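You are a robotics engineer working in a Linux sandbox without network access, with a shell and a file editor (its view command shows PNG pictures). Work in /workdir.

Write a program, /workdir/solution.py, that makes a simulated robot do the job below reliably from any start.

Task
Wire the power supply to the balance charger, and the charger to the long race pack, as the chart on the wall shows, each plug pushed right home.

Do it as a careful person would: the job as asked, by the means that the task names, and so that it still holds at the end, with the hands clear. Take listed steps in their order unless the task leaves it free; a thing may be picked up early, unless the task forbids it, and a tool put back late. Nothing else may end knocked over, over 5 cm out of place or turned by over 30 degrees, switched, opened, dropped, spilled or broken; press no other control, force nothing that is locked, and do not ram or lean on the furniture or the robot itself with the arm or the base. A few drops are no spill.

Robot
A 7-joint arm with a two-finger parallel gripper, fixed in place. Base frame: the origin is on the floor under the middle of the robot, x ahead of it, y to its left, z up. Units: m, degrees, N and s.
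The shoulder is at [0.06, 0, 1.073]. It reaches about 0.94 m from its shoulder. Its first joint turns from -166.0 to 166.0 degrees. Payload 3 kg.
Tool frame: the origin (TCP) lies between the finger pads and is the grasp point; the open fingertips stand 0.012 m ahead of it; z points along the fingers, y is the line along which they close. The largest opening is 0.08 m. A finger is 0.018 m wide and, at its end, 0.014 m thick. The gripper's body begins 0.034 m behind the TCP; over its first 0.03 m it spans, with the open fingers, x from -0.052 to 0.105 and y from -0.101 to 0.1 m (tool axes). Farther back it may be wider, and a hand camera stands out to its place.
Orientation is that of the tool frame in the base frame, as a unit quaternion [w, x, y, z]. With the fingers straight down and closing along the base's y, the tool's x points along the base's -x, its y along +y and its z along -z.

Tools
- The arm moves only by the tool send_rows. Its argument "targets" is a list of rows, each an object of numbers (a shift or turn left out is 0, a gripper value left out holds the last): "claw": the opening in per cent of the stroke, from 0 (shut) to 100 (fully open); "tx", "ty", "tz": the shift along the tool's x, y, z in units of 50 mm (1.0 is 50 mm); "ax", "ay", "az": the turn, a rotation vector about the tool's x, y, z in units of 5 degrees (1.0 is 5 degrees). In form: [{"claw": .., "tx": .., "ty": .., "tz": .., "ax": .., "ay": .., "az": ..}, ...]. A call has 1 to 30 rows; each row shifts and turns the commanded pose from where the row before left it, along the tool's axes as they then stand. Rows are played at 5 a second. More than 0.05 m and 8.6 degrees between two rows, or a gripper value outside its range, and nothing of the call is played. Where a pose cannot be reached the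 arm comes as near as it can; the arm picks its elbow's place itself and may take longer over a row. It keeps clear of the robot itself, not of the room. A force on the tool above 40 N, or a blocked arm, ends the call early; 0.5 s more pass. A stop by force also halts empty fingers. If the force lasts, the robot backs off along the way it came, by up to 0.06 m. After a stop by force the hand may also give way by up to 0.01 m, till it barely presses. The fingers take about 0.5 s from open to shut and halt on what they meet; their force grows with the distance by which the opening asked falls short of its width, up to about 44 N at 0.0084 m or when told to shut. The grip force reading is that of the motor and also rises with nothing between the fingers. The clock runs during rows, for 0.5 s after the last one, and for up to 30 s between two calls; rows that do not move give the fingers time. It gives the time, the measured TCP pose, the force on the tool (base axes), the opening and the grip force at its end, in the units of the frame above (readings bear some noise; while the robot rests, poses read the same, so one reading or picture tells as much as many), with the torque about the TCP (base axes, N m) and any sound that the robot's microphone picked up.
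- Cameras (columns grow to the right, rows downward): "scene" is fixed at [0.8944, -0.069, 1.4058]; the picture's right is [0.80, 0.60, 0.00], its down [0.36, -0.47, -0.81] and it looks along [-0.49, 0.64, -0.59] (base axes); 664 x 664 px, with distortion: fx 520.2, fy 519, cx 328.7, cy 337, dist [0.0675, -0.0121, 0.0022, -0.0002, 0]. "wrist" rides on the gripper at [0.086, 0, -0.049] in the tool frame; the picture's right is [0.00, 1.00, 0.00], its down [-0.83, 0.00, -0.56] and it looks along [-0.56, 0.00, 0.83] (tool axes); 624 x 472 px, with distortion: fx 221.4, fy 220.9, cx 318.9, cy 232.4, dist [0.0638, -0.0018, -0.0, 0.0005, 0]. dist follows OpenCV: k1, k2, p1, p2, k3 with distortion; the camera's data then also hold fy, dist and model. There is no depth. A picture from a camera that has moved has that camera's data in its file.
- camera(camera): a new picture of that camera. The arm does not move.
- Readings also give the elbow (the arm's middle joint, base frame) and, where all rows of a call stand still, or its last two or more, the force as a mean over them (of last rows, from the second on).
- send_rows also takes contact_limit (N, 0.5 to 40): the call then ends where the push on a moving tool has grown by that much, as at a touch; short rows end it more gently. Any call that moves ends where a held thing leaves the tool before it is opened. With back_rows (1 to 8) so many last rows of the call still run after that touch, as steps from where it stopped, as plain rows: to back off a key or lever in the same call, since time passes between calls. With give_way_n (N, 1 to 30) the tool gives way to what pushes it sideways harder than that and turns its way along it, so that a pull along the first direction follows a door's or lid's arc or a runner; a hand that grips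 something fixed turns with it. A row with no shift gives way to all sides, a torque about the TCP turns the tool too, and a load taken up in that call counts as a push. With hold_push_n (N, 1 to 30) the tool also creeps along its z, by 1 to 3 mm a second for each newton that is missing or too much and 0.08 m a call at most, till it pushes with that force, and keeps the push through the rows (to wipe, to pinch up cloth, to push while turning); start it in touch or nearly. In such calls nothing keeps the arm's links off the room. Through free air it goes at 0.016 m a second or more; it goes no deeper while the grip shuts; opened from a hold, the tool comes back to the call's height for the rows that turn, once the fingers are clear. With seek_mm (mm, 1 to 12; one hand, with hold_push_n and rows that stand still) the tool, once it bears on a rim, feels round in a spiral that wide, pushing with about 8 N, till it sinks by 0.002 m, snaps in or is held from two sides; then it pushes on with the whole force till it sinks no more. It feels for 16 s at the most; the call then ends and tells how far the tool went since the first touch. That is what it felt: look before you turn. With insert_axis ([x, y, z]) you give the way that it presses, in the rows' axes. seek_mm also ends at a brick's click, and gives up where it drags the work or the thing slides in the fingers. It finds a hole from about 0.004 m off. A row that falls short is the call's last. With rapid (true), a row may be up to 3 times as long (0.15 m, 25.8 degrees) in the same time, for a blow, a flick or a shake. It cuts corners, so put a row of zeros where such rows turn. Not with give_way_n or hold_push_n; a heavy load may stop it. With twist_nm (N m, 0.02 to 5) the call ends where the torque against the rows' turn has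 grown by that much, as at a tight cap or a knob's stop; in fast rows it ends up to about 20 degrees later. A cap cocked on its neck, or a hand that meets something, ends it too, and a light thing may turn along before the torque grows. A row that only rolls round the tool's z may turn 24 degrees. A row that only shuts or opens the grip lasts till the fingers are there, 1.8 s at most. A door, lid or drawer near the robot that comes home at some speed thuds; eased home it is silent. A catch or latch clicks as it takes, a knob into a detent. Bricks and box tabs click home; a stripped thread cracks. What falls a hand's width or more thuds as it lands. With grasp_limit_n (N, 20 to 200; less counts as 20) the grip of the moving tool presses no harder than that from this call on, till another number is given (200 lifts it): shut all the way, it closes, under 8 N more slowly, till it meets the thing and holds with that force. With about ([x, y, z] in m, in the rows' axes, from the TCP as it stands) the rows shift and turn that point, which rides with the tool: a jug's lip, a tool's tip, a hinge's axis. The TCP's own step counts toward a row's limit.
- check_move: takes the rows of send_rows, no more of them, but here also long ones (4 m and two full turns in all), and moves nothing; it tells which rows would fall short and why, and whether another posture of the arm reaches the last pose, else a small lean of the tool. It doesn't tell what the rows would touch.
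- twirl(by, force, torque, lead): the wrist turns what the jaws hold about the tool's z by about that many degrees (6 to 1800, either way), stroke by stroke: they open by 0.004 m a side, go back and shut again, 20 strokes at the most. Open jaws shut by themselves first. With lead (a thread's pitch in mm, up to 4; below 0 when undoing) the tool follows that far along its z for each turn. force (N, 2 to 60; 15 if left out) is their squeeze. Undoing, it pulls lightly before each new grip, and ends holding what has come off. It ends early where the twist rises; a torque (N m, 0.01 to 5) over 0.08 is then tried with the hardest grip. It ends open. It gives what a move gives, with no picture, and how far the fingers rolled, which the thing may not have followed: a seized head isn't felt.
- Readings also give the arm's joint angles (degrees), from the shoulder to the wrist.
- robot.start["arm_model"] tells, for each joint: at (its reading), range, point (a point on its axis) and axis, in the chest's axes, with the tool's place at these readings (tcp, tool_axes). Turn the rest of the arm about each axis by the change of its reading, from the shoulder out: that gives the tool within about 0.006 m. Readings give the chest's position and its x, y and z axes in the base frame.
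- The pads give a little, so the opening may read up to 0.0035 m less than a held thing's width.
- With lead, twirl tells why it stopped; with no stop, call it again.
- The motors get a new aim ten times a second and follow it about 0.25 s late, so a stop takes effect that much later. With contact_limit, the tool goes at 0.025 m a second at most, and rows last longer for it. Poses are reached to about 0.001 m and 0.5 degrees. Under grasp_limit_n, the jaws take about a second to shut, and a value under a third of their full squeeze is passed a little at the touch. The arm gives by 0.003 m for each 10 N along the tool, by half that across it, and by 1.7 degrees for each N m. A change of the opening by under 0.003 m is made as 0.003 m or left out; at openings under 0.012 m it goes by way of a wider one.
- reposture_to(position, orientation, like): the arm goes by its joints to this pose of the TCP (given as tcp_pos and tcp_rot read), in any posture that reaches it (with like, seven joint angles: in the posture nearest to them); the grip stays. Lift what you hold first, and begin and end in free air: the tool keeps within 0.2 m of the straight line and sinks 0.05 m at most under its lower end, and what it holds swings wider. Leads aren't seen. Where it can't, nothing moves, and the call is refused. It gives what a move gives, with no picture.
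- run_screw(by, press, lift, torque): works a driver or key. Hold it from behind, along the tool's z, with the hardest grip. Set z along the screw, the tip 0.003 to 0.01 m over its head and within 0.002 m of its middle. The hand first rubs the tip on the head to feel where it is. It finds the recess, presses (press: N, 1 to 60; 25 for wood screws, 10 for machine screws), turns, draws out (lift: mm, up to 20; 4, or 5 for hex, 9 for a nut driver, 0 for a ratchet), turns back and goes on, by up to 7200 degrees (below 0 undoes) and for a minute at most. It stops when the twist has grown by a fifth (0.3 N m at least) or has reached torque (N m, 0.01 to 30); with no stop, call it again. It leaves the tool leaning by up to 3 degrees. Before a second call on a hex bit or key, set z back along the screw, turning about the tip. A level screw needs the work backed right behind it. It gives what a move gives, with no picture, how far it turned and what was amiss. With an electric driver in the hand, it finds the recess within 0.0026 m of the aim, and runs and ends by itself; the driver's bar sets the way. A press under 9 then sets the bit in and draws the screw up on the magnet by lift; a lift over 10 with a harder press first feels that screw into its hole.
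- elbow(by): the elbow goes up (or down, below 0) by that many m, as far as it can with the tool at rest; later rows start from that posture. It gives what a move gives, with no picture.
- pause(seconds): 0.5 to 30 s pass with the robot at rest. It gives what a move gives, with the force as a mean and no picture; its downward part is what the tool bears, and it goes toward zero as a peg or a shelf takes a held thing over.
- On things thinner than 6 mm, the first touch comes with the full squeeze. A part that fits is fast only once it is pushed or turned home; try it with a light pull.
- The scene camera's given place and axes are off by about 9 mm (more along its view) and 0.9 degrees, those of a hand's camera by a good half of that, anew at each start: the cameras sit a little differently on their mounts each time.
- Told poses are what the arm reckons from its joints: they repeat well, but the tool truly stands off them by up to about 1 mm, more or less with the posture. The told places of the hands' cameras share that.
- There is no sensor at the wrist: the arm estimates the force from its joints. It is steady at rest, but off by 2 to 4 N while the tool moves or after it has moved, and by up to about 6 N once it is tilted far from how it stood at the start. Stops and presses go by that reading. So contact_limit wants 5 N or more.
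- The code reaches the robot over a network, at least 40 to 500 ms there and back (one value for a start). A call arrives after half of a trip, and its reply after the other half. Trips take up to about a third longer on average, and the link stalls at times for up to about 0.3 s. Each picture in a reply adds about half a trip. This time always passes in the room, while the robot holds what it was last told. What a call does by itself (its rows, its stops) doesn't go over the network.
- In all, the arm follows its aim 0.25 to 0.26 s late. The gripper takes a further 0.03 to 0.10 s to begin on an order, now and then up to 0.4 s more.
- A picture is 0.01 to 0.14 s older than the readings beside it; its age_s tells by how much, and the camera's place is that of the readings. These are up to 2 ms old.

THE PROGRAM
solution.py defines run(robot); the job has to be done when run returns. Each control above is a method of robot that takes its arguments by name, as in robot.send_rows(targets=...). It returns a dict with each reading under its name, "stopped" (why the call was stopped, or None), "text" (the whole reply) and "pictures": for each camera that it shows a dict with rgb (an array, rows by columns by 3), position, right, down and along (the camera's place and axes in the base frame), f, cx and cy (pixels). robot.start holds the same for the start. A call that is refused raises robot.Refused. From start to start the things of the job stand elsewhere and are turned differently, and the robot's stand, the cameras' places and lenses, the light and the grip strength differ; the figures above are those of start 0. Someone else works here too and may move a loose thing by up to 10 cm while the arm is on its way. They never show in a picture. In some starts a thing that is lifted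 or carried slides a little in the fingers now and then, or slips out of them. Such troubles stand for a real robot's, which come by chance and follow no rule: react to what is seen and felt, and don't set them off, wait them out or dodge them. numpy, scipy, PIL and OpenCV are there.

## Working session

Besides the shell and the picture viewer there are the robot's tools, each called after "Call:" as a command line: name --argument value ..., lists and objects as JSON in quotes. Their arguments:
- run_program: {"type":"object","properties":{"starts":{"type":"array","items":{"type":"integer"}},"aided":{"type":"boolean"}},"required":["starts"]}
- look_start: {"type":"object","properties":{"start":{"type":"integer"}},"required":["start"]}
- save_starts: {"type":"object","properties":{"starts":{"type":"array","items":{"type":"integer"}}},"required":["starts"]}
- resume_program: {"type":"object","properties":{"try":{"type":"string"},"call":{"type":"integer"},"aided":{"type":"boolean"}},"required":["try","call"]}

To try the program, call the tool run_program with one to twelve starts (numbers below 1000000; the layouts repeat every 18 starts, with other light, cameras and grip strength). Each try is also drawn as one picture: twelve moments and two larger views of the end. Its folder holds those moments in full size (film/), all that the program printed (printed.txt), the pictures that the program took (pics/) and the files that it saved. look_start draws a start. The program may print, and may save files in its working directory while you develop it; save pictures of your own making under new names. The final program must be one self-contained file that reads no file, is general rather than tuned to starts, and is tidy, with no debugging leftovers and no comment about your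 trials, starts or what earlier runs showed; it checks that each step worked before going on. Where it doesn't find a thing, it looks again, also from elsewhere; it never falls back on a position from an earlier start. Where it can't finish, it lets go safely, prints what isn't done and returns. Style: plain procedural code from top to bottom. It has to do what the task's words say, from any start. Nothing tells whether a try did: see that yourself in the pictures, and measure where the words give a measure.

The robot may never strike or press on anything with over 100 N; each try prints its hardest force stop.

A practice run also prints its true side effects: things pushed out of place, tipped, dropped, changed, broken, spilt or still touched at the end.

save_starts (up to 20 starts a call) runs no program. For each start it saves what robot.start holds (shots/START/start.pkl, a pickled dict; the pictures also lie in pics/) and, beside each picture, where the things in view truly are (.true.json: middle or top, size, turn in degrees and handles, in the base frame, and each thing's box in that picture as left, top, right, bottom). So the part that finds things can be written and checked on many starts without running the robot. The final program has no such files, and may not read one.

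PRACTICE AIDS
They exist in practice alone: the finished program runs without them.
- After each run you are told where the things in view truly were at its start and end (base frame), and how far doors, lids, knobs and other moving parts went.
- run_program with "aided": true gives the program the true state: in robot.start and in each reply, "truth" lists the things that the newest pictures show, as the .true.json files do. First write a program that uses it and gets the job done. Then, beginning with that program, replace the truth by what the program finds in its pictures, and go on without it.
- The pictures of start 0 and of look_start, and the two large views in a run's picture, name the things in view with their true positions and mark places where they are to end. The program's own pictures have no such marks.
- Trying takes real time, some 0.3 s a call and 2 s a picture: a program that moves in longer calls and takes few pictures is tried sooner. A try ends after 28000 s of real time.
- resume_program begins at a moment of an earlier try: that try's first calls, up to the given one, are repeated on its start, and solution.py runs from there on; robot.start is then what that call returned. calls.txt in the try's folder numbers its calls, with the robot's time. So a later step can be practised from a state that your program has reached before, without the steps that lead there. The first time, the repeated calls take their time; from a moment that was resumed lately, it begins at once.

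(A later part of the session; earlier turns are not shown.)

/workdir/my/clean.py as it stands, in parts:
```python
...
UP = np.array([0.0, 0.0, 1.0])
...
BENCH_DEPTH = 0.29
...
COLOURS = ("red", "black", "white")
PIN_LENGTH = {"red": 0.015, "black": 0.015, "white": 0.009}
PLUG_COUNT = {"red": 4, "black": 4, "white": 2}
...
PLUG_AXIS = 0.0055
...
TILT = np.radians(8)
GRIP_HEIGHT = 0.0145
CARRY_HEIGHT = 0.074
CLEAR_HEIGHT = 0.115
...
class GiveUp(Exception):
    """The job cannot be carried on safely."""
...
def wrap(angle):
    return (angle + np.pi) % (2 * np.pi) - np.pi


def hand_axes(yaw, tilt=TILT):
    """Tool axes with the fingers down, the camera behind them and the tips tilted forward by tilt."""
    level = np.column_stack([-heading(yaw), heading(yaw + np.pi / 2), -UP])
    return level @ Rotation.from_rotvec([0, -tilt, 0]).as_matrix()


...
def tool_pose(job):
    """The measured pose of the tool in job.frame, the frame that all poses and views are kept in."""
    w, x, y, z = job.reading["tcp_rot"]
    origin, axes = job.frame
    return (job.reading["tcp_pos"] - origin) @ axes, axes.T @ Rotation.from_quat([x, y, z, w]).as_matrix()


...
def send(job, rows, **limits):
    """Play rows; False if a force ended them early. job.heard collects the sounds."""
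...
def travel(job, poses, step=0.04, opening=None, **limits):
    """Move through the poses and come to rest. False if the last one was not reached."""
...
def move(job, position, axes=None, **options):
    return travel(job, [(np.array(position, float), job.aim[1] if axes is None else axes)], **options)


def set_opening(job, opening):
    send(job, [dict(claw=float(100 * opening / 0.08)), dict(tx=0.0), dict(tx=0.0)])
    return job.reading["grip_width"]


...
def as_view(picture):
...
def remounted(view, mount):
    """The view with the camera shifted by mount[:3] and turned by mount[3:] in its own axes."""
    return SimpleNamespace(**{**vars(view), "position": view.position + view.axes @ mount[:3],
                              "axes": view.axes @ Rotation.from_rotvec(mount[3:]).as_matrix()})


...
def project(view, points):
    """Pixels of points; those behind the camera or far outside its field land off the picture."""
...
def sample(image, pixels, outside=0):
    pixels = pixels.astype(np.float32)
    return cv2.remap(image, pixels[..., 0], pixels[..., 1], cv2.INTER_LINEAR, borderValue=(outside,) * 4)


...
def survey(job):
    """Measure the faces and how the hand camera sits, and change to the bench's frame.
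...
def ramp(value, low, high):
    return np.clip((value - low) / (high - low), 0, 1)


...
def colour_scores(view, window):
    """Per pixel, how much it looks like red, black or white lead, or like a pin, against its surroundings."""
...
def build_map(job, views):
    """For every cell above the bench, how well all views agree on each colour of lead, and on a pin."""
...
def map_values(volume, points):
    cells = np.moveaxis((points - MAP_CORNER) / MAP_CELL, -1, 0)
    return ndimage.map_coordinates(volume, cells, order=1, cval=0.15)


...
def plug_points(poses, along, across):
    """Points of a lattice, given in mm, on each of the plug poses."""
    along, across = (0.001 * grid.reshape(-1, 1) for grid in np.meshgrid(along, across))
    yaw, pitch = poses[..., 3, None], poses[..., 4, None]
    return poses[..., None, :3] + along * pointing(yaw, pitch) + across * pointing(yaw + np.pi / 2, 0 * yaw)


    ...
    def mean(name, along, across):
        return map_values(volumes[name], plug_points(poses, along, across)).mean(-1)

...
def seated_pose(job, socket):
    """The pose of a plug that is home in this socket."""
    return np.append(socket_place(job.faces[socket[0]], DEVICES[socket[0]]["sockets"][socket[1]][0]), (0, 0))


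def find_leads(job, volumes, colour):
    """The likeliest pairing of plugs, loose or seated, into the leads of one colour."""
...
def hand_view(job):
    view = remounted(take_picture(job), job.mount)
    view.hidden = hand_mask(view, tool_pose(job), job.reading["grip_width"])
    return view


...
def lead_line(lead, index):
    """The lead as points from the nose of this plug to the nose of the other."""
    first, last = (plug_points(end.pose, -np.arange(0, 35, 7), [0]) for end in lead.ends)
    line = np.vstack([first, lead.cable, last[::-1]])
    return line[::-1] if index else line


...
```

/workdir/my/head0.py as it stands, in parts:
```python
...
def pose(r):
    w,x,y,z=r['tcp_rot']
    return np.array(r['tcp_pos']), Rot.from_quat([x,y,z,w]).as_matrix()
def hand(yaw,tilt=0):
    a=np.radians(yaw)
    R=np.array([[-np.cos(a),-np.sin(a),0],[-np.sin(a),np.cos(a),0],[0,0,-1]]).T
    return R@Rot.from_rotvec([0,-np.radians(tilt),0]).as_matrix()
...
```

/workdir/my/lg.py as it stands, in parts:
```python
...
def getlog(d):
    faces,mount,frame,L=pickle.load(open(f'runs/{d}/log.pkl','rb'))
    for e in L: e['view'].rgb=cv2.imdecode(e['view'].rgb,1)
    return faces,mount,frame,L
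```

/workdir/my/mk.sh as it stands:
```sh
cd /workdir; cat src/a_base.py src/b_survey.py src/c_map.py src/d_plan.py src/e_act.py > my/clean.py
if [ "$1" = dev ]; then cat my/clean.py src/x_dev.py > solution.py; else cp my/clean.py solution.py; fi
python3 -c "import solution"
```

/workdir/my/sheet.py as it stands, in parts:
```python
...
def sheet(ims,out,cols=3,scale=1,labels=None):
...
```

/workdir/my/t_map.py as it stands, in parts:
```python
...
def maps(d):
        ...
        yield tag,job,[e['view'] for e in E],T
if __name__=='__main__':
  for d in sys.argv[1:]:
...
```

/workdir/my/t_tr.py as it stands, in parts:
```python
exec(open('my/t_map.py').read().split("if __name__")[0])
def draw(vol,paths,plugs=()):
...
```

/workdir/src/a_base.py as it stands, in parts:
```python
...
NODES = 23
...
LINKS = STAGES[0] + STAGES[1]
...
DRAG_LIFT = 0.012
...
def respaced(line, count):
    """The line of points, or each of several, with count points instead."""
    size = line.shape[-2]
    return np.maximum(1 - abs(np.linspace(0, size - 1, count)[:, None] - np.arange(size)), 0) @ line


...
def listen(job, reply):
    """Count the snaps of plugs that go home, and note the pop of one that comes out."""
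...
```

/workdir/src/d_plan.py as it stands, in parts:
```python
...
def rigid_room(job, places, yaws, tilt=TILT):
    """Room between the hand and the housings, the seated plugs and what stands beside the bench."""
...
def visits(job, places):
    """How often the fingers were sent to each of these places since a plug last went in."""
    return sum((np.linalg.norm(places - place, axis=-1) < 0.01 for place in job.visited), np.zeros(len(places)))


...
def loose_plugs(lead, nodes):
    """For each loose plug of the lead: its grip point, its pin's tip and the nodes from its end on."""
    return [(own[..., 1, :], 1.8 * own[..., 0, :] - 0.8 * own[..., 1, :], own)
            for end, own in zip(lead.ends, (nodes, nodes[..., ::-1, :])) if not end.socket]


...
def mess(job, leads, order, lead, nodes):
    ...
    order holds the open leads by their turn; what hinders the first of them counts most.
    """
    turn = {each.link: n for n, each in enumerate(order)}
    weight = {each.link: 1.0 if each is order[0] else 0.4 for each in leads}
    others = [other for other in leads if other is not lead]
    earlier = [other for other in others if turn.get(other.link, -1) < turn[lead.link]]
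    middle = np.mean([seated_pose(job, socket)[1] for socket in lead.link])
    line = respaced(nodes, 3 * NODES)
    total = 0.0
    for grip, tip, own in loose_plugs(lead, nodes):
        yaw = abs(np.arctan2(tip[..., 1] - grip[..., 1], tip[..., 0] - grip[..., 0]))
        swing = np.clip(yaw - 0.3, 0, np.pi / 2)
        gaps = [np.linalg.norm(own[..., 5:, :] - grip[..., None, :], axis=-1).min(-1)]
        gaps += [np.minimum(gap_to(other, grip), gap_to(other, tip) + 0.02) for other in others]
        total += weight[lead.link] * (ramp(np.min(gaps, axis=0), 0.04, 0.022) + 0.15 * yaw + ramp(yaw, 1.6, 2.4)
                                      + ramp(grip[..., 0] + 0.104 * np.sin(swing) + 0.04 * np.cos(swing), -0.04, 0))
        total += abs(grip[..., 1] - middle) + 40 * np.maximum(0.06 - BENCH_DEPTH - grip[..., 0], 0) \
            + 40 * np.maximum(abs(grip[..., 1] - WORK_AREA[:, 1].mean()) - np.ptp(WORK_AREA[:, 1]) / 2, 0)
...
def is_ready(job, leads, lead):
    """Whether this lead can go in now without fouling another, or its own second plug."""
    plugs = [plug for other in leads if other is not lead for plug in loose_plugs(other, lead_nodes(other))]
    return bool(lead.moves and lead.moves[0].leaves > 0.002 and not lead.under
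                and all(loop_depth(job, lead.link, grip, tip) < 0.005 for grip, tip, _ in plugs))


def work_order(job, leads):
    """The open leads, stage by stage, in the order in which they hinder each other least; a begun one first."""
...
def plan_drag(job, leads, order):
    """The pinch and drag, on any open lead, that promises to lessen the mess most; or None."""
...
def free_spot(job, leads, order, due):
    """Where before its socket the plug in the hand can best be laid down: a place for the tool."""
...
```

View /workdir/my/z.png

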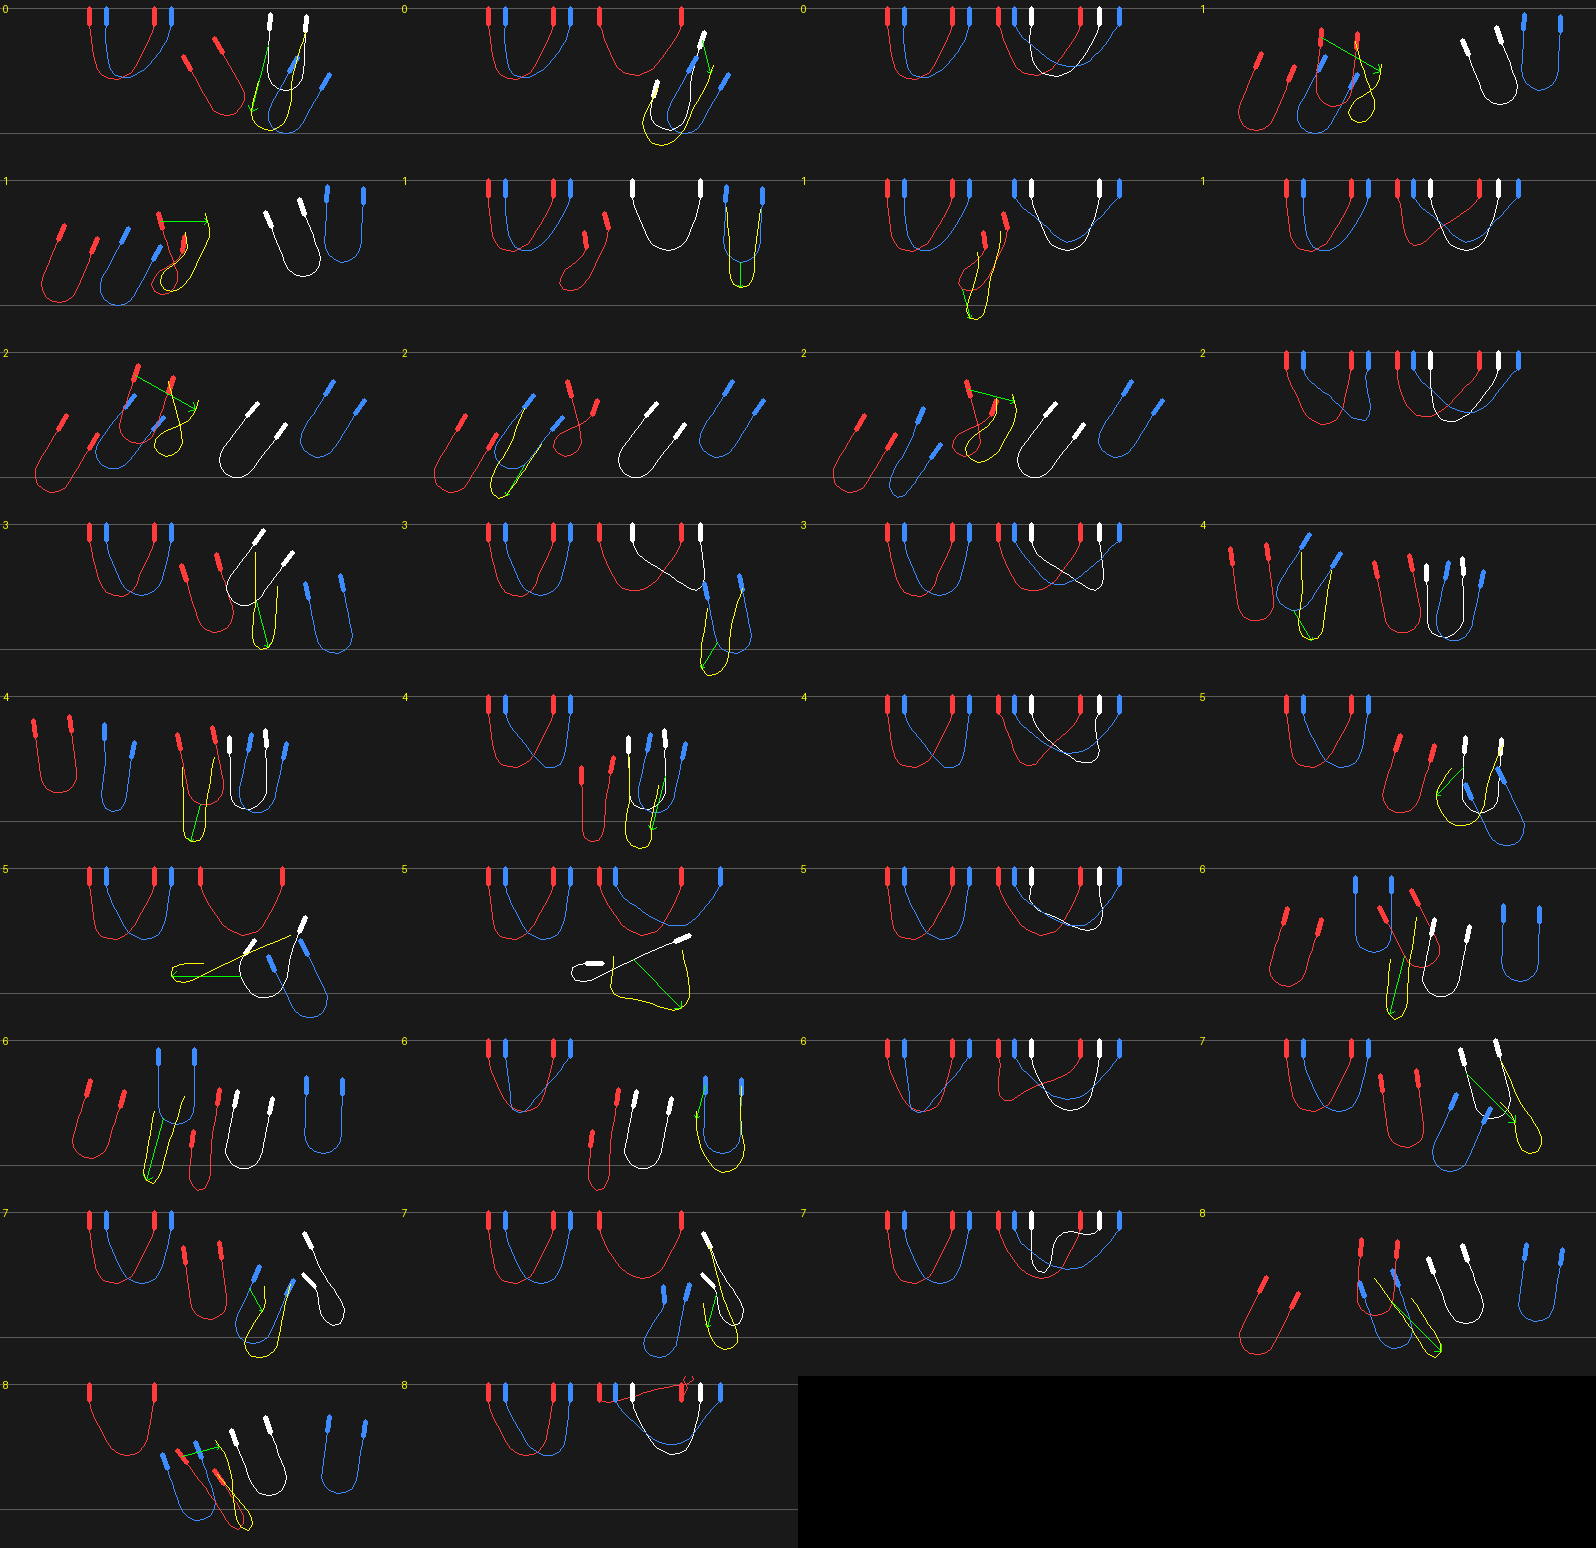

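```bash
cd /workdir && python3 - <<'EOF'
s=open('src/d_plan.py').read()
s=s.replace('''    total = 0.0
    for grip, tip, own in loose_plugs(lead, nodes):''','''    near, far = np.triu_indices(NODES, 6)
    total = ramp(np.linalg.norm(nodes[..., near, :] - nodes[..., far, :], axis=-1).min(-1), 0.045, 0.01)
    for grip, tip, own in loose_plugs(lead, nodes):''')
open('src/d_plan.py','w').write(s)
EOF
cat > src/e_act.py <<'EOF'


# ---------------------------------------------------------------- looking at the work in hand

def lies_as_mapped(job, leads):
    """Whether the leads under the hand, and above all their plugs, still lie where the map has them."""
    view = hand_view(job)
    scores = colour_scores(view, 101)
    visible = np.float32(1 - view.hidden)
    for lead in leads:
        score = scores[..., COLOURS.index(lead.colour)]
        line = lead_line(lead)
        checks = [(line[(line[:, 0] < -0.045) & (line[:, 0] > -BENCH_DEPTH)], 13)]
        checks += [(plug_points(end.pose, np.linspace(-22, -3, 6), [-4, 4]), 3) for end in lead.ends
                   if np.linalg.norm(end.pose[:2] - job.aim[0][:2]) < 0.03]
        for points, slack in (check for check in checks if len(check[0])):
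            pixels = project(view, points)[None]
            seen = (sample(visible, pixels)[0] > 0.99) & (np.linalg.norm(points - view.position, axis=1) < 0.22)
            hits = sample(ndimage.maximum_filter(score, slack), pixels)[0][seen]
            if len(hits) >= 8 and np.mean(hits > 0.25) < 0.4:
                return False
    return True


def plug_edges(colour, roll):
    """The edges of a six-sided plug that show from behind and above: pairs of points (ahead of the nose, left, up)."""
    def ring(ahead, radius, degrees):
        angles = np.radians(degrees)
        return np.column_stack([ahead + 0 * angles, radius * np.cos(angles), radius * np.sin(angles)])

    def sides(points, lowest):
        return [edge for edge in zip(points[:-1], points[1:]) if edge[0][2] + edge[1][2] > 2 * lowest]

    corners, half = np.arange(-60, 241, 60) + roll, np.arange(0, 181, 45)
    nose, rear = ring(-2, 6, corners), ring(-28.5, 6, corners)
    boot, tail = ring(-30, 4.05, half), ring(-40.2, 2.5, half)
    edges = 2 * sides(nose, 2.5) + sides(rear, -3) + sides(boot, 0) + sides(tail, 0)
    edges += [(boot[0], tail[0]), (boot[-1], tail[-1])] + [edge for edge in zip(nose, rear) if edge[0][2] > 4]
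    if colour != "white":
        edges += sides(ring(12, 2, np.arange(0, 181, 60)), 0)
    return np.array(edges) / 1000


def plug_in_hand(job, views, colour, depth):
    """The pitch of the held plug and how far its axis runs under the tool point.

    The views show it before different backgrounds, with the hand turned as it is now.
    """
    images = [np.log(view.rgb + np.float32(10)) for view in views]
    slopes = [[cv2.Sobel(image, -1, *order) / 8 for order in ((1, 0), (0, 1))] for image in images]
    left, under, pitch = (grid.reshape(-1, 1, 1) for grid in np.meshgrid(
        np.arange(-1.5, 1.6, 0.5) / 1000, np.arange(2, 16, 0.5) / 1000, np.radians(np.arange(-12, 26, 1.5))))
    fits = []
    for roll in (0, 15, 30, -15):
        ahead, across, up = np.moveaxis(plug_edges(colour, roll) + (depth, 0, 0), -1, 0)
        points = np.stack([ahead * np.cos(pitch) - up * np.sin(pitch), across + left,
                           ahead * np.sin(pitch) + up * np.cos(pitch) - under], -1)
        pixels = project(views[-1], tool_pose(job)[0] + points)
        run = pixels[:, :, 1] - pixels[:, :, 0]
        unit = run / np.linalg.norm(run, axis=-1, keepdims=True)
        matches = []
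        for pair in slopes:
            gx, gy = (np.array([sample(slope, pixels[:, :, 0] + share * run) for share in (0.2, 0.5, 0.8)])
                      for slope in pair)
            square = np.linalg.norm((gx * unit[..., 1:] - gy * unit[..., :1]).mean(0), axis=-1)
            askew = np.linalg.norm(gx * unit[..., :1] + gy * unit[..., 1:], axis=-1).mean(0)
            matches.append(square / (square + 4 * askew + 0.015))
        score = (0.6 * np.mean(matches, 0) + 0.4 * np.min(matches, 0)).mean(1) \
            - (2 * abs(under - GRIP_HEIGHT + PLUG_AXIS) + 0.05 * abs(pitch)).ravel()
        fits.append((score.max(), pitch.ravel()[score.argmax()], under.ravel()[score.argmax()]))
    return max(fits)[1:]


# ---------------------------------------------------------------- handling

def rise(job):
    """Lift the empty hand clear; if a cable holds it, go down again, open wider and shake the cable off."""
    place, axes = job.aim
    for sidestep in (0, 0.012, -0.012, 0):
        move(job, np.append(job.aim[0][:2], max(place[2], CLEAR_HEIGHT)), contact_limit=8)
        if job.aim[0][2] > CLEAR_HEIGHT - 0.005:
            return
        move(job, place + 0.015 * UP + sidestep * axes[:, 1], contact_limit=10, opening=0.03)
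    raise GiveUp("a cable holds the hand")


def let_go(job, opening):
    set_opening(job, opening)
    rise(job)


def holds_plug(job):
    return 0.0085 < job.reading["grip_width"] < 0.0128


def come_down(job, place):
    """Lower the fingers gently to this place. False if something is in their way."""
    if move(job, place + 0.02 * UP, contact_limit=10) and move(job, place + 0.003 * UP, step=0.0025, contact_limit=10):
        move(job, place + job.aim[0] - tool_pose(job)[0], step=0.0008, contact_limit=10)
    return tool_pose(job)[0][2] < place[2] + 0.0018


def take(job, leads, grip):
    """Come down on a lead and shut the fingers on it. False if it isn't there or something is in the way."""
    mapped_twice = visits(job, grip.place[None])[0] > 0
    job.visited.append(grip.place)
    if not move(job, np.append(grip.place[:2], CLEAR_HEIGHT), hand_axes(grip.yaw), opening=grip.opening):
        return False
    if not lies_as_mapped(job, leads) and not mapped_twice:
        return False
    if not come_down(job, grip.place):
        rise(job)
        return False
    set_opening(job, 0)
    return True


def lay_down(job, place):
    """Put what the fingers hold on the bench at this place."""
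    if job.reading["grip_width"] > 0.0005:
        axes = hand_axes(0)
        if travel(job, [(np.append(job.aim[0][:2], CARRY_HEIGHT), job.aim[1]),
                        (np.append(place[:2], CARRY_HEIGHT), axes)], contact_limit=10):
            come_down(job, place + 0.002 * UP)
    let_go(job, 0.018)


def hand_fits(job, mouth, depth, under, tilt):
    """Whether the hand stays clear of the housings with the plug home."""
    return rigid_room(job, (mouth + (-depth - 0.003, 0, under))[None], np.zeros(1), tilt)[0] > -0.001


def press(job, rows, **options):
    """Play rows while pushing towards the socket. True if the plug snaps in."""
    snaps = job.snaps
    send(job, rows + [dict(tx=0.0)] * 3, hold_push_n=28, insert_axis=job.aim[1][0].tolist(), **options)
    job.aim = tool_pose(job)
    return job.snaps > snaps


def push_home(job, mouth, depth, pin, pitch, under):
    """Hold the plug level before the socket, feel for the hole and push until it snaps in; or draw it back."""
    tilt = TILT - pitch
    ready, axes = mouth + (-depth - pin - 0.006, 0, under), hand_axes(0, tilt)
    if not hand_fits(job, mouth, depth, under, tilt) or not move(job, ready, axes, step=0.004, contact_limit=10):
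        return False
    move(job, 2 * ready - tool_pose(job)[0])
    if press(job, [], seek_mm=5):
        return True
    if "sank" in str(job.reading["stopped"]):
        way = -1 if np.arcsin(job.aim[1][0, 2]) > tilt + np.radians(1) else 1
        for _ in range(3):
            place, turned = job.aim
            if not holds_plug(job) or not hand_fits(job, mouth, depth, place[2] - mouth[2] + 0.001,
                                                    np.arcsin(turned[0, 2]) - way * np.radians(2)):
                break
            if press(job, [dict(ay=0.4 * way)], about=((mouth - place) @ turned).tolist()):
                return True
    for _ in range(2):
        if move(job, np.append(ready[0] - 0.004, job.aim[0][1:]), step=0.003):
            break
    return False


def plug_in(job, leads, order, due):
    """Take a plug, carry it over the other leads and push it into its socket. True if it snapped home."""
    grip, pin, mouth = due.grip, PIN_LENGTH[due.lead.colour], seated_pose(job, due.socket)[:3]
    if not take(job, leads, grip):
        return False
    if not holds_plug(job):
        let_go(job, grip.opening)
        return False
    as_taken = 0.0, tool_pose(job)[0][2] - grip.place[2] + GRIP_HEIGHT - PLUG_AXIS
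    (x, y, _), axes = grip.place, hand_axes(0)
    way = [(np.array([x, y, CARRY_HEIGHT]), job.aim[1]), (np.array([min(x, -0.06), y, CARRY_HEIGHT]), job.aim[1]),
           (np.array([-0.06, mouth[1], CARRY_HEIGHT]), axes)]
    views = []
    for leg in (way, [(mouth + (-grip.depth - pin - 0.01, 0, as_taken[1]), axes)]):
        if not (travel(job, leg, contact_limit=10) and holds_plug(job)):
            lay_down(job, free_spot(job, leads, order, due))
            return False
        views.append(hand_view(job))
    as_seen = plug_in_hand(job, views, due.lead.colour, grip.depth)
    if abs(as_seen[0]) < np.radians(3.5) and abs(as_seen[1] - as_taken[1]) < 0.0025:
        holds = [as_taken, (np.radians(5), as_taken[1] - 0.001)]
    else:
        holds = [as_seen, as_taken] if as_seen[0] < np.radians(11) else []
    for pitch, under in holds:
        if holds_plug(job) and push_home(job, mouth, grip.depth, pin, pitch, under):
            job.seated.add(due.socket)
            let_go(job, 0.018)
            return True
    lay_down(job, free_spot(job, leads, order, due))
    return False


def feel_for_plug(job, socket):
    """Find out by touch whether a plug still sits in this socket, and if so press it home once more."""
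    place = seated_pose(job, socket)[:3] + (-0.02, 0, GRIP_HEIGHT - PLUG_AXIS)
    job.felt.add(socket)
    move(job, np.append(place[:2], CLEAR_HEIGHT), hand_axes(0), opening=0.018)
    if come_down(job, place):
        set_opening(job, 0)
        if holds_plug(job):
            press(job, [])
        else:
            job.seated.discard(socket)
    let_go(job, 0.018)


def drag_lead(job, leads, drag):
    """Pinch a lead and draw it over the bench."""
    if take(job, leads, drag.pinch):
        if job.reading["grip_width"] > 0.0004:
            places = drag.pinch.place + DRAG_LIFT * UP, drag.goal + DRAG_LIFT * UP, drag.goal + 0.004 * UP
            travel(job, [(place, job.aim[1]) for place in places], contact_limit=8)
        let_go(job, max(0.012, job.reading["grip_width"] + 0.007))


def advance(job, leads, order):
    """Put in the plug that is due, unless it is better or necessary to drag a lead first."""
    lead = order[0]
    if not is_ready(job, leads, lead) and (job.drags < 4 or not lead.moves):
        drag = plan_drag(job, leads, order)
        if drag and (drag.gain > 0.2 or not lead.moves):
            job.drags += 1
            drag_lead(job, leads, drag)
            return
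    if not lead.moves:
        raise GiveUp(f"a {lead.colour} plug lies where the hand cannot get at it")
    if plug_in(job, leads, order, lead.moves[0]):
        job.drags, job.visited = 0, []


def stand_clear(job):
    """Set down whatever the fingers hold, and lift the hand."""
    try:
        job.aim = tool_pose(job)
        if job.seated or job.visited:
            if 0.0005 < job.reading["grip_width"] < 0.0115:
                lay_down(job, np.array([min(job.aim[0][0], -0.1), job.aim[0][1], GRIP_HEIGHT]))
            let_go(job, 0.03)
    except (GiveUp, job.robot.Refused) as problem:
        print(f"The hand is not clear: {problem}.")


def run(robot):
    job = SimpleNamespace(robot=robot, reading=robot.start, frame=(np.zeros(3), np.eye(3)), mount=np.zeros(6), faces={},
                          seated=set(), felt=set(), snaps=0, popped=False, drags=0, visited=[])
    job.aim = tool_pose(job)
    try:
        survey(job)
        for _ in range(45):
            leads = map_leads(job)
            order = work_order(job, leads)
            if not order:
                print("All five leads are plugged in as the chart shows.")
                return
            advance(job, leads, order)
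        raise GiveUp("too many attempts failed")
    except (GiveUp, robot.Refused) as problem:
        stand_clear(job)
        empty = [" ".join(socket) for link in LINKS for socket in link if socket not in job.seated]
        print(f"Not finished: {problem}. Sockets without a plug: {', '.join(empty) or 'none, but this is unchecked'}.")
EOF
cat > src/x_dev.py <<'EOF'


# ---- development logging
import pickle, time, traceback
_LOG = []
_F = []
def _p(*a):
    if not _F: _F.append(open('dev.txt', 'w'))
    print(*a, file=_F[0], flush=True)
def _mm(v): return ','.join('%.0f' % x for x in np.array(v) * [1000, 1000, 1000, 57.3, 57.3][:len(v)])
def _nm(l): return l.colour[0] + str(LINKS.index(l.link))
def _st(job):
    r = job.reading; p, R = tool_pose(job)
    return 't%d p%s tilt%.1f w%.1f F%s %s' % (r['time_s'], _mm(p), np.degrees(np.arcsin(R[0, 2])), 1000 * r['grip_width'], _mm(np.array(r['force']) @ job.frame[1] / 1000), (r['stopped'] or '')[11:60])
def _wrap(name, after):
    f = globals()[name]
    def g(*a, **k):
        r = f(*a, **k)
        after(r, *a, **k)
        return r
    globals()[name] = g
_STEP = [0, 'survey']
_JOB = []
_SUM = []
def take_picture(job, camera='wrist'):
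    _JOB[:] = [job]
    rep = listen(job, job.robot.camera(camera=camera)); view = as_view(rep['pictures'][camera])
    o, A = job.frame; view.position, view.axes = (view.position - o) @ A, A.T @ view.axes
    T = []
    for t in rep.get('truth') or []:
        if 'plug' in t['name']:
            T.append((t['name'].split()[0], (np.array(t['centre']) - o) @ A, wrap(np.radians(t['yaw'] + 90) - np.arctan2(A[1, 0], A[0, 0])), t['tilt']))
    v = remounted(view, job.mount)
    _LOG.append(dict(tag='%d%s' % tuple(_STEP), view=SimpleNamespace(**{**vars(v), 'rgb': cv2.imencode('.png', v.rgb)[1]}), truth=T, tool=tool_pose(job), w=job.reading['grip_width'], seated=set(job.seated), t=job.reading['time_s']))
    job.truth = T
    return view
_map = map_leads
def map_leads(job):
    _STEP[:] = _STEP[0] + 1, 'map'; t0 = time.time(); s0 = set(job.seated)
    leads = _map(job); _STEP[1] = 'act'
    _LOG[-1]['leads'] = leads; _LOG[-1]['visited'] = list(job.visited)
    _p('MAP', _STEP[0], 't%d' % job.reading['time_s'], 'real%.0f' % (time.time() - t0), ' '.join('%s:%.0f%s' % (_nm(l), l.cost, ''.join('<%d' % LINKS.index(k) for k in l.under)) for l in leads), 'min%.2f' % min(e.score for l in leads for e in l.ends), 'LOST %s' % (s0 - job.seated) if s0 - job.seated else '')
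    return leads
def _heard(r, job, reply):
    h = [l for l in reply['text'].split('\n') if l.startswith('heard') and l != 'heard: snap']
    if h: _p('    ', h, _st(job)); _SUM.append('<%s>' % h[0][7:])
def _ev(s, *a): _SUM.append(s); _p(' ', s, *a)
_wrap('listen', _heard)
_wrap('survey', lambda r, job: _p('survey', job.frame[0].round(4), round(np.degrees(np.arctan2(job.frame[1][1, 0], job.frame[1][0, 0])), 2), _mm(job.mount[:3]), [_mm(f) for f in job.faces.values()]))
_wrap('find_leads', lambda r, job, v, c: len(r) * 2 < PLUG_COUNT[c] and _ev('MISSING' + c[0]))
_wrap('work_order', lambda r, job, leads: r and _p('  order', ' '.join(map(_nm, r)), 'ready', is_ready(job, leads, r[0]), ['%s room%.0f leaves%.0f skew%.0f' % (_mm(m.lead.ends[m.index].pose), m.grip.room * 1000, m.leaves * 1000, np.degrees(wrap(m.grip.yaw - m.lead.ends[m.index].pose[3]))) for m in r[0].moves]))
def _dl(r, job, leads, d):
    [e for e in _LOG if 'leads' in e][-1]['drag'] = d
    _ev('d' + _nm(d.lead), 'at', _mm(np.r_[d.pinch.place, d.pinch.yaw]), 'to', _mm(d.goal), 'room%.1f gain%.1f' % (d.pinch.room * 1000, d.gain))
_wrap('drag_lead', _dl)
_wrap('lies_as_mapped', lambda r, *a: r or _ev('MOVED'))
_wrap('feel_for_plug', lambda r, job, s: _ev('FELT', s, s in job.seated))
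_wrap('take', lambda r, job, leads, g: (r or _SUM.append('NOTAKE'), _p('  take', r, 'dz%.1f' % (1000 * (tool_pose(job)[0][2] - g.place[2])), _st(job))))
_wrap('send', lambda r, job, rows, **k: not r and 'hold_push_n' not in k and _p('    stop', _st(job)))
_wrap('press', lambda r, job, rows, **k: (r or _SUM.append('-'), _p('    press', r, _st(job))))
_wrap('lay_down', lambda r, job, p: _ev('LAY', _mm(p)))
def _ih(r, job, views, colour, depth):
    p = tool_pose(job)[0]; e = ''
    if job.truth:
        t = min(job.truth, key=lambda t: np.linalg.norm(t[1] - p)); e = 'true pitch%d d%s' % (t[3] - 90, _mm(t[1] - p))
    _p('  inhand %.1f %.1f' % (np.degrees(r[0]), r[1] * 1000), 'w%.1f' % (job.reading['grip_width'] * 1000), e)
_wrap('plug_in_hand', _ih)
_wrap('plug_in', lambda r, job, leads, order, m: _ev(_nm(m.lead).upper() + ('' if r else 'x'), m.socket))
_run = run
def run(robot):
    t0 = time.time()
    try:
        _run(robot)
    except Exception:
        _p(traceback.format_exc()); raise
    finally:
        if _JOB:
            job = _JOB[0]; _p('END', len(job.seated), 'real%.0f' % (time.time() - t0), ' '.join(_SUM))
            pickle.dump((job.faces, job.mount, job.frame, _LOG), open('log.pkl', 'wb'))
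EOF
sh my/mk.sh dev; python3 -m pyflakes my/clean.py 2>/dev/null; df -h /workdir | tail -1; du -sh runs
cat > my/t_under.py <<'EOF'
exec(open('my/t_map.py').read().split("if __name__")[0]+open('src/d_plan.py').read())
ims=[];labs=[]
for s,tags in ((4,'1'),(7,'1,8'),(13,'1,6'),(15,'1'),(11,'1,6'),(0,'1,9')):
    d='007_start%d'%s; L=getlog(d)[3]
    for tag,job,V,T in maps(d):
        if tag[:-3] not in tags.split(','): continue
        job.seated=[e for e in L if e['tag']==tag][-1]['seated']; vol=build_map(job,V[-9:]); t0=time.time(); leads=[l for c in COLOURS for l in find_leads(job,vol,c)]
        print(d,tag,['%s%d:%.0f'%(l.colour[0],LINKS.index(l.link),l.cost) for l in leads],'%.0fs'%(time.time()-t0))
        for l,m in combinations(leads,2):
            if all(e.socket for e in l.ends+m.ends): continue
            a,b=respaced(lead_line(l),400),respaced(lead_line(m),400); g,n=cKDTree(b[:,:2]).query(a[:,:2]); R,k=ndimage.label(g<0.002)
            for i in range(k):
                p=a[R==i+1].mean(0); ex=((b[n,2]-a[:,2])/0.005)[R==i+1].mean(); ev=((map_values(vol[m.colour],b[n])-map_values(vol[l.colour],a))/0.3)[R==i+1].mean()
                v=min(V,key=lambda v:np.linalg.norm(v.position[:2]-p[:2])+(v.hidden[tuple(np.clip(project(v,p)[::-1].astype(int),0,471))])); c=project(v,p)
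                im=cv2.getRectSubPix(v.rgb,(44,44),tuple(c)); ims.append(cv2.resize((255*(im/255.)**.7).astype(np.uint8),None,fx=3.5,fy=3.5,interpolation=cv2.INTER_CUBIC)); labs.append('%d top %s z%.1f v%.1f'%(s,(m if ex+ev>0 else l).colour,ex,ev))
sheet(ims,'my/z.png',8,1,labs)
EOF
python3 my/t_under.py
```

```text
/dev/vda        252G  3.4G   78G   5% /
2.0G	runs
007_start4 1map ['r2:5', 'r0:5', 'b1:5', 'b4:6', 'w3:8'] 8s
007_start7 1map ['r2:5', 'r0:6', 'b1:5', 'b4:12', 'w3:9'] 9s
007_start7 8map ['r0:8', 'r2:7', 'b1:11', 'b4:14', 'w3:11'] 7s
007_start13 1map ['r0:9', 'r2:5', 'b1:6', 'b4:13', 'w3:12'] 11s
007_start13 6map ['r0:8', 'r2:5', 'b1:12', 'b4:8', 'w3:10'] 7s
007_start15 1map ['r0:7', 'r2:4', 'b1:6', 'b4:14', 'w3:8'] 9s
007_start11 1map ['r2:5', 'r0:5', 'b1:5', 'b4:7', 'w3:10'] 8s
007_start11 6map ['r2:6', 'r0:5', 'b1:8', 'b4:6', 'w3:10'] 9s
007_start0 1map ['r2:5', 'r0:5', 'b1:11', 'b4:7', 'w3:9'] 9s
007_start0 9map ['r0:9', 'r2:8', 'b1:10', 'b4:8', 'w3:12'] 6s
```

View /workdir/my/z.png

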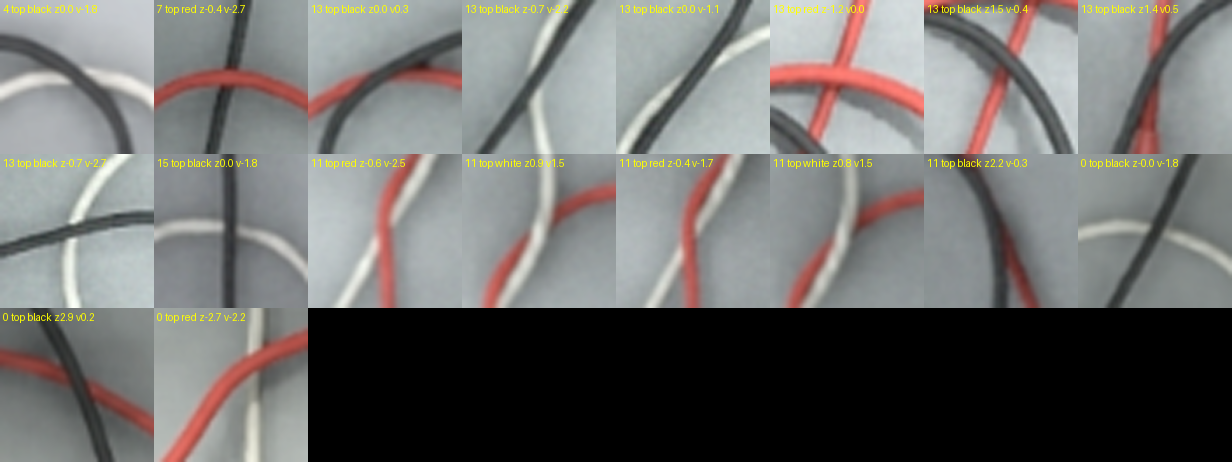

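```bash
cd /workdir && python3 - <<'EOF'
s=open('src/c_map.py').read()
s=s.replace('''    excess = (theirs[nearest, 2] - own[:, 2]) / 0.005 \\
        + (map_values(volumes[other.colour], theirs[nearest]) - map_values(volumes[lead.colour], own)) / 0.3
''','''    seen, better = (values / np.median(values) for values in
                    (map_values(volumes[lead.colour], own), map_values(volumes[other.colour], theirs)))
    excess = (theirs[nearest, 2] - own[:, 2]) / 0.012 + better[nearest] - seen
''')
open('src/c_map.py','w').write(s)
EOF
sh my/mk.sh dev; rm -rf runs/005_* runs/006_*/pics runs/007_*/pics
```

```text
(no output)
```

Call:
run_program --starts '[4,13,7,11]' --aided true

```text
start 4: the program ran to its end; ended at 642 s after 263 calls; force stops 0; side effects: none; picture: runs/018_start4/film.png
truly, at the start (base frame, m): red charging lead middle [0.416, 0.511, 0.753]; red lead plug middle [0.516, 0.566, 0.755], turned -83.0 degrees; red lead plug middle [0.526, 0.482, 0.755], turned -83.0 degrees; black charging lead middle [0.438, 0.408, 0.753]; black lead plug middle [0.55, 0.388, 0.755], turned -122.0 degrees; black lead plug middle [0.506, 0.316, 0.755], turned -122.0 degrees; red charging lead middle [0.388, 0.17, 0.753]; red lead plug middle [0.484, 0.232, 0.755], turned -79.0 degrees; red lead plug middle [0.5, 0.149, 0.755], turned -79.0 degrees; white charging lead middle [0.379, 0.066, 0.753]; white lead plug middle [0.474, 0.112, 0.755], turned -90.0 degrees; white lead plug middle [0.489, 0.028, 0.755], turned -87.0 degrees; black charging lead middle [0.37, 0.044, 0.753]; black lead plug middle [0.483, 0.062, 0.755], turned -102.0 degrees; black lead plug middle [0.463, -0.02, 0.755], turned -103.0 degrees
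truly, at the end (base frame, m): red charging lead middle [0.485, 0.379, 0.774]; red lead plug middle [0.583, 0.455, 0.792], turned -90.0 degrees; red lead plug middle [0.583, 0.302, 0.792], turned -90.0 degrees; black charging lead middle [0.485, 0.341, 0.771]; black lead plug middle [0.583, 0.415, 0.792], turned -90.0 degrees; black lead plug middle [0.583, 0.264, 0.792], turned -90.0 degrees; red charging lead middle [0.326, 0.195, 0.752]; red lead plug middle [0.424, 0.232, 0.755], turned -97.0 degrees; red lead plug middle [0.438, 0.147, 0.755], turned -95.0 degrees; white charging lead middle [0.324, 0.095, 0.752]; white lead plug middle [0.443, 0.107, 0.755], turned -97.0 degrees; white lead plug middle [0.407, 0.057, 0.755], turned -87.0 degrees; black charging lead middle [0.414, 0.108, 0.757]; black lead plug middle [0.55, 0.155, 0.755], turned -86.0 degrees; black lead plug middle [0.451, -0.02, 0.755], turned -135.0 degrees
Not finished: a cable holds the hand. Sockets without a plug: charger OUT +, pack +, charger BAL, pack BAL, charger OUT -, pack -.

start 13: the program ran to its end; ended at 1170 s after 609 calls; force stops 0; side effects: none; picture: runs/018_start13/film.png
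truly, at the start (base frame, m): red charging lead middle [-0.032, 0.522, 0.751]; red lead plug middle [0.026, 0.62, 0.755], turned -52.0 degrees; red lead plug middle [0.077, 0.554, 0.755], turned -52.0 degrees; black charging lead middle [0.135, 0.51, 0.753]; black lead plug middle [0.181, 0.609, 0.755], turned -46.0 degrees; black lead plug middle [0.239, 0.562, 0.755], turned -45.0 degrees; red charging lead middle [0.156, 0.504, 0.753]; red lead plug middle [0.223, 0.6, 0.755], turned -57.0 degrees; red lead plug middle [0.264, 0.526, 0.755], turned -52.0 degrees; white charging lead middle [0.29, 0.352, 0.753]; white lead plug middle [0.302, 0.462, 0.755], turned -29.0 degrees; white lead plug middle [0.376, 0.422, 0.755], turned -29.0 degrees; black charging lead middle [0.299, 0.259, 0.753]; black lead plug middle [0.39, 0.328, 0.755], turned -73.0 degrees; black lead plug middle [0.411, 0.247, 0.755], turned -75.0 degrees; teal club t-shirt middle [0.711, 0.014, 0.798], its own corners (two of the hem, then the upper outer ends) [[0.783, -0.047, 0.757], [0.69, 0.008, 0.756], [0.859, 0.048, 0.766], [0.718, -0.078, 0.755]], the middle of its top edge [0.656, 0.115, 0.758], 12% lying open
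truly, at the end (base frame, m): red charging lead middle [0.181, 0.575, 0.773]; red lead plug middle [0.197, 0.699, 0.792], turned -45.0 degrees; red lead plug middle [0.305, 0.591, 0.792], turned -45.0 degrees; black charging lead middle [0.209, 0.548, 0.772]; black lead plug middle [0.225, 0.671, 0.792], turned -45.0 degrees; black lead plug middle [0.332, 0.564, 0.792], turned -45.0 degrees; red charging lead middle [0.173, 0.336, 0.752]; red lead plug middle [0.19, 0.435, 0.755], turned -31.0 degrees; red lead plug middle [0.24, 0.431, 0.755], turned -23.0 degrees; white charging lead middle [0.25, 0.252, 0.751]; white lead plug middle [0.251, 0.362, 0.755], turned -21.0 degrees; white lead plug middle [0.325, 0.334, 0.755], turned -23.0 degrees; black charging lead middle [0.31, 0.304, 0.754]; black lead plug middle [0.348, 0.441, 0.755], turned -35.0 degrees; black lead plug middle [0.441, 0.242, 0.755], turned -98.0 degrees
Not finished: a cable holds the hand. Sockets without a plug: charger OUT +, pack +, charger BAL, pack BAL, charger OUT -, pack -.

start 7: the program ran to its end; ended at 870 s after 401 calls; force stops 0; side effects: none; picture: runs/018_start7/film.png
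truly, at the start (base frame, m): red charging lead middle [0.126, 0.64, 0.753]; red lead plug middle [0.151, 0.752, 0.755], turned -34.0 degrees; red lead plug middle [0.22, 0.704, 0.755], turned -34.0 degrees; black charging lead middle [0.219, 0.514, 0.753]; black lead plug middle [0.274, 0.614, 0.755], turned -50.0 degrees; black lead plug middle [0.327, 0.549, 0.755], turned -50.0 degrees; red charging lead middle [0.357, 0.381, 0.753]; red lead plug middle [0.388, 0.491, 0.755], turned -37.0 degrees; red lead plug middle [0.455, 0.44, 0.755], turned -37.0 degrees; white charging lead middle [0.549, 0.295, 0.753]; white lead plug middle [0.561, 0.399, 0.755], turned -30.0 degrees; white lead plug middle [0.634, 0.357, 0.755], turned -30.0 degrees; black charging lead middle [0.398, 0.26, 0.752]; black lead plug middle [0.481, 0.338, 0.755], turned -69.0 degrees; black lead plug middle [0.512, 0.259, 0.755], turned -69.0 degrees
truly, at the end (base frame, m): red charging lead middle [0.287, 0.61, 0.773]; red lead plug middle [0.303, 0.734, 0.792], turned -45.0 degrees; red lead plug middle [0.411, 0.626, 0.792], turned -45.0 degrees; black charging lead middle [0.315, 0.583, 0.771]; black lead plug middle [0.331, 0.706, 0.792], turned -45.0 degrees; black lead plug middle [0.438, 0.599, 0.792], turned -45.0 degrees; red charging lead middle [0.487, 0.419, 0.771]; red lead plug middle [0.486, 0.551, 0.792], turned -45.0 degrees; red lead plug middle [0.621, 0.416, 0.792], turned -45.0 degrees; white charging lead middle [0.529, 0.374, 0.776]; white lead plug middle [0.538, 0.495, 0.792], turned -45.0 degrees; white lead plug middle [0.65, 0.382, 0.792], turned -45.0 degrees; black charging lead middle [0.541, 0.381, 0.777]; black lead plug middle [0.513, 0.524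, 0.792], turned -45.0 degrees; black lead plug middle [0.685, 0.353, 0.792], turned -45.0 degrees
All five leads are plugged in as the chart shows.

start 11: the program ran to its end; ended at 1744 s after 671 calls; force stops 0; side effects: none; picture: runs/018_start11/film.png
truly, at the start (base frame, m): red charging lead middle [0.123, 0.632, 0.753]; red lead plug middle [0.14, 0.745, 0.755], turned -30.0 degrees; red lead plug middle [0.213, 0.702, 0.755], turned -30.0 degrees; black charging lead middle [0.213, 0.552, 0.753]; black lead plug middle [0.246, 0.661, 0.755], turned -39.0 degrees; black lead plug middle [0.312, 0.608, 0.755], turned -39.0 degrees; red charging lead middle [0.286, 0.427, 0.753]; red lead plug middle [0.341, 0.528, 0.755], turned -49.0 degrees; red lead plug middle [0.394, 0.462, 0.755], turned -52.0 degrees; white charging lead middle [0.307, 0.339, 0.754]; white lead plug middle [0.393, 0.4, 0.755], turned -78.0 degrees; white lead plug middle [0.421, 0.325, 0.755], turned -76.0 degrees; black charging lead middle [0.557, 0.217, 0.753]; black lead plug middle [0.614, 0.315, 0.755], turned -52.0 degrees; black lead plug middle [0.666, 0.249, 0.755], turned -52.0 degrees; teal club t-shirt middle [0.746, 0.049, 0.798], its own corners (two of the hem, then the upper outer ends) [[0.819, -0.012, 0.757], [0.726, 0.043, 0.756], [0.895, 0.084, 0.766], [0.753, -0.042, 0.755]], the middle of its top edge [0.691, 0.15, 0.758], 12% lying open
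truly, at the end (base frame, m): red charging lead middle [0.216, 0.611, 0.773]; red lead plug middle [0.232, 0.734, 0.792], turned -45.0 degrees; red lead plug middle [0.34, 0.626, 0.792], turned -45.0 degrees; black charging lead middle [0.246, 0.581, 0.772]; black lead plug middle [0.261, 0.706, 0.792], turned -44.0 degrees; black lead plug middle [0.367, 0.599, 0.792], turned -45.0 degrees; red charging lead middle [0.43, 0.43, 0.78]; red lead plug middle [0.415, 0.551, 0.792], turned -45.0 degrees; red lead plug middle [0.55, 0.416, 0.792], turned -45.0 degrees; white charging lead middle [0.457, 0.372, 0.771]; white lead plug middle [0.467, 0.495, 0.792], turned -45.0 degrees; white lead plug middle [0.58, 0.382, 0.792], turned -45.0 degrees; black charging lead middle [0.47, 0.381, 0.78]; black lead plug middle [0.442, 0.524, 0.792], turned -45.0 degrees; black lead plug middle [0.614, 0.352, 0.792], turned -45.0 degrees
All five leads are plugged in as the chart shows.
```

```bash
cd /workdir; for s in 4 13 7 11; do tail -1 runs/018_start$s/dev.txt; done; tail -22 runs/018_start4/dev.txt | cut -c1-170; tail -16 runs/018_start13/dev.txt | cut -c1-170
```

```text
END 4 real733 B1 B1 R0 R0 dw3 dr2 -
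END 4 real1485 dr2 dr2 B1 B1 LAY R0x R0 dr2 R0 dw3 LAY B4x MISSINGr MOVED NOTAKE db4 B4x MISSINGr B4x MISSINGr MOVED NOTAKE dr2 db4 LAY B4x LAY B4x
END 10 real1062 B1 B1 R0 R0 dw3 R2 R2 B4 B4 W3 W3
END 10 real1863 B1 B1 R0 R0 dw3 dr2 dw3 dw3 R2 dr2 dr2 dr2 dr2 R2 dw3 dw3 W3 W3 db4 B4 B4
  R0 ('charger', 'IN +')
MAP 4 t334 real40 r0:6 r2:5 b1:11<0 b4:6 w3:9<4 min0.60 
  order r0 b4 w3 r2 ready True ['-76,248,6,62,0 room5 leaves50 skew-30']
  take True dz0.8 t369 p-88,227,15 tilt6.7 w10.8 F-0,-1,0 
  inhand -1.5 8.0 w10.8 true pitch0 d17,-0,-10
    press True t387 p-24,152,52 tilt6.1 w10.8 F-1,-1,0 row 3: it sank and bears again, or is held from t
  R0 ('supply', '+')
MAP 5 t415 real36 r0:8 r2:5 b1:11<0 b4:6 w3:9<4 min0.60 
  order b4 w3 r2 ready False ['-100,-241,6,348,0 room5 leaves16 skew-0', '-120,-324,6,347,0 room15 leaves6 skew0']
    stop t449 p-184,-278,14 tilt7.9 w11.7 F-1,-1,-0 row 5: the force on the tool changed by as much a
  take True dz0.6 t451 p-184,-278,14 tilt8.0 w2.2 F-1,-1,0 
  dw3 at -183,-279,14,6 to -299,-248,14 room5.7 gain1.2
MAP 6 t478 real39 r0:32 r2:3 b1:24<0 b4:4 w3:5<4 min0.60 
  order b4 w3 r2 ready False ['-110,-242,6,350,0 room13 leaves28 skew0', '-136,-320,6,345,0 room28 leaves10 skew0']
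  take True dz0.5 t518 p-261,-141,14 tilt-0.6 w2.6 F-0,-1,5 
  dr2 at -262,-141,14,95 to -322,-106,14 room10.6 gain1.6
MAP 7 t545 real48 r0:34 r2:3 b1:37<0 b4:5 w3:4<4 min0.55 
  order b4 w3 r2 ready True ['-110,-241,6,350,0 room11 leaves19 skew-0', '-134,-320,6,343,0 room18 leaves10 skew0']
  take True dz0.4 t578 p-129,-238,15 tilt7.7 w11.0 F-0,-2,0 
  inhand -1.5 9.5 w11.0 true pitch0 d8,-1,-9
    press False t606 p-35,-144,51 tilt8.1 w11.0 F-0,-1,1 
END 4 real733 B1 B1 R0 R0 dw3 dr2 -
  take True dz0.3 t967 p-229,-292,16 tilt8.0 w2.0 F-3,0,-0 
  db4 at -229,-292,16,-4 to -229,-342,16 room12.0 gain1.1
MAP 16 t984 real35 r0:37<1 r2:21 b1:38 b4:5 w3:17<4 min0.60 
  order b4 w3 r2 ready True ['-125,-254,6,-4,0 room32 leaves32 skew0', '-158,-340,6,0,0 room36 leaves25 skew0']
  take True dz0.5 t1014 p-142,-253,15 tilt7.7 w11.0 F-0,-0,0 
  LAY -178,-244,14
  B4x ('charger', 'OUT -')
MAP 17 t1046 real38 r0:34 r2:27 b1:27<0 b4:16 w3:29<4 min0.56 
  order b4 w3 r2 ready True ['-161,-245,6,-3,0 room9 leaves20 skew0', '-153,-345,6,341,0 room31 leaves10 skew0']
  take True dz0.2 t1080 p-178,-244,15 tilt8.5 w11.0 F-2,2,0 
  LAY -178,-244,14
  B4x ('charger', 'OUT -')
MAP 18 t1113 real33 r0:33 r2:28<3 b1:28<0 b4:20<3 w3:26<4 min0.53 
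  order b4 w3 r2 ready False ['-161,-245,6,-1,0 room11 leaves32 skew0', '-153,-344,6,342,0 room34 leaves16 skew-0']
  take True dz0.3 t1142 p-179,-245,15 tilt8.0 w11.0 F-2,4,-1 
END 4 real1485 dr2 dr2 B1 B1 LAY R0x R0 dr2 R0 dw3 LAY B4x MISSINGr MOVED NOTAKE db4 B4x MISSINGr B4x MISSINGr MOVED NOTAKE dr2 db4 LAY B4x LAY B4x
```

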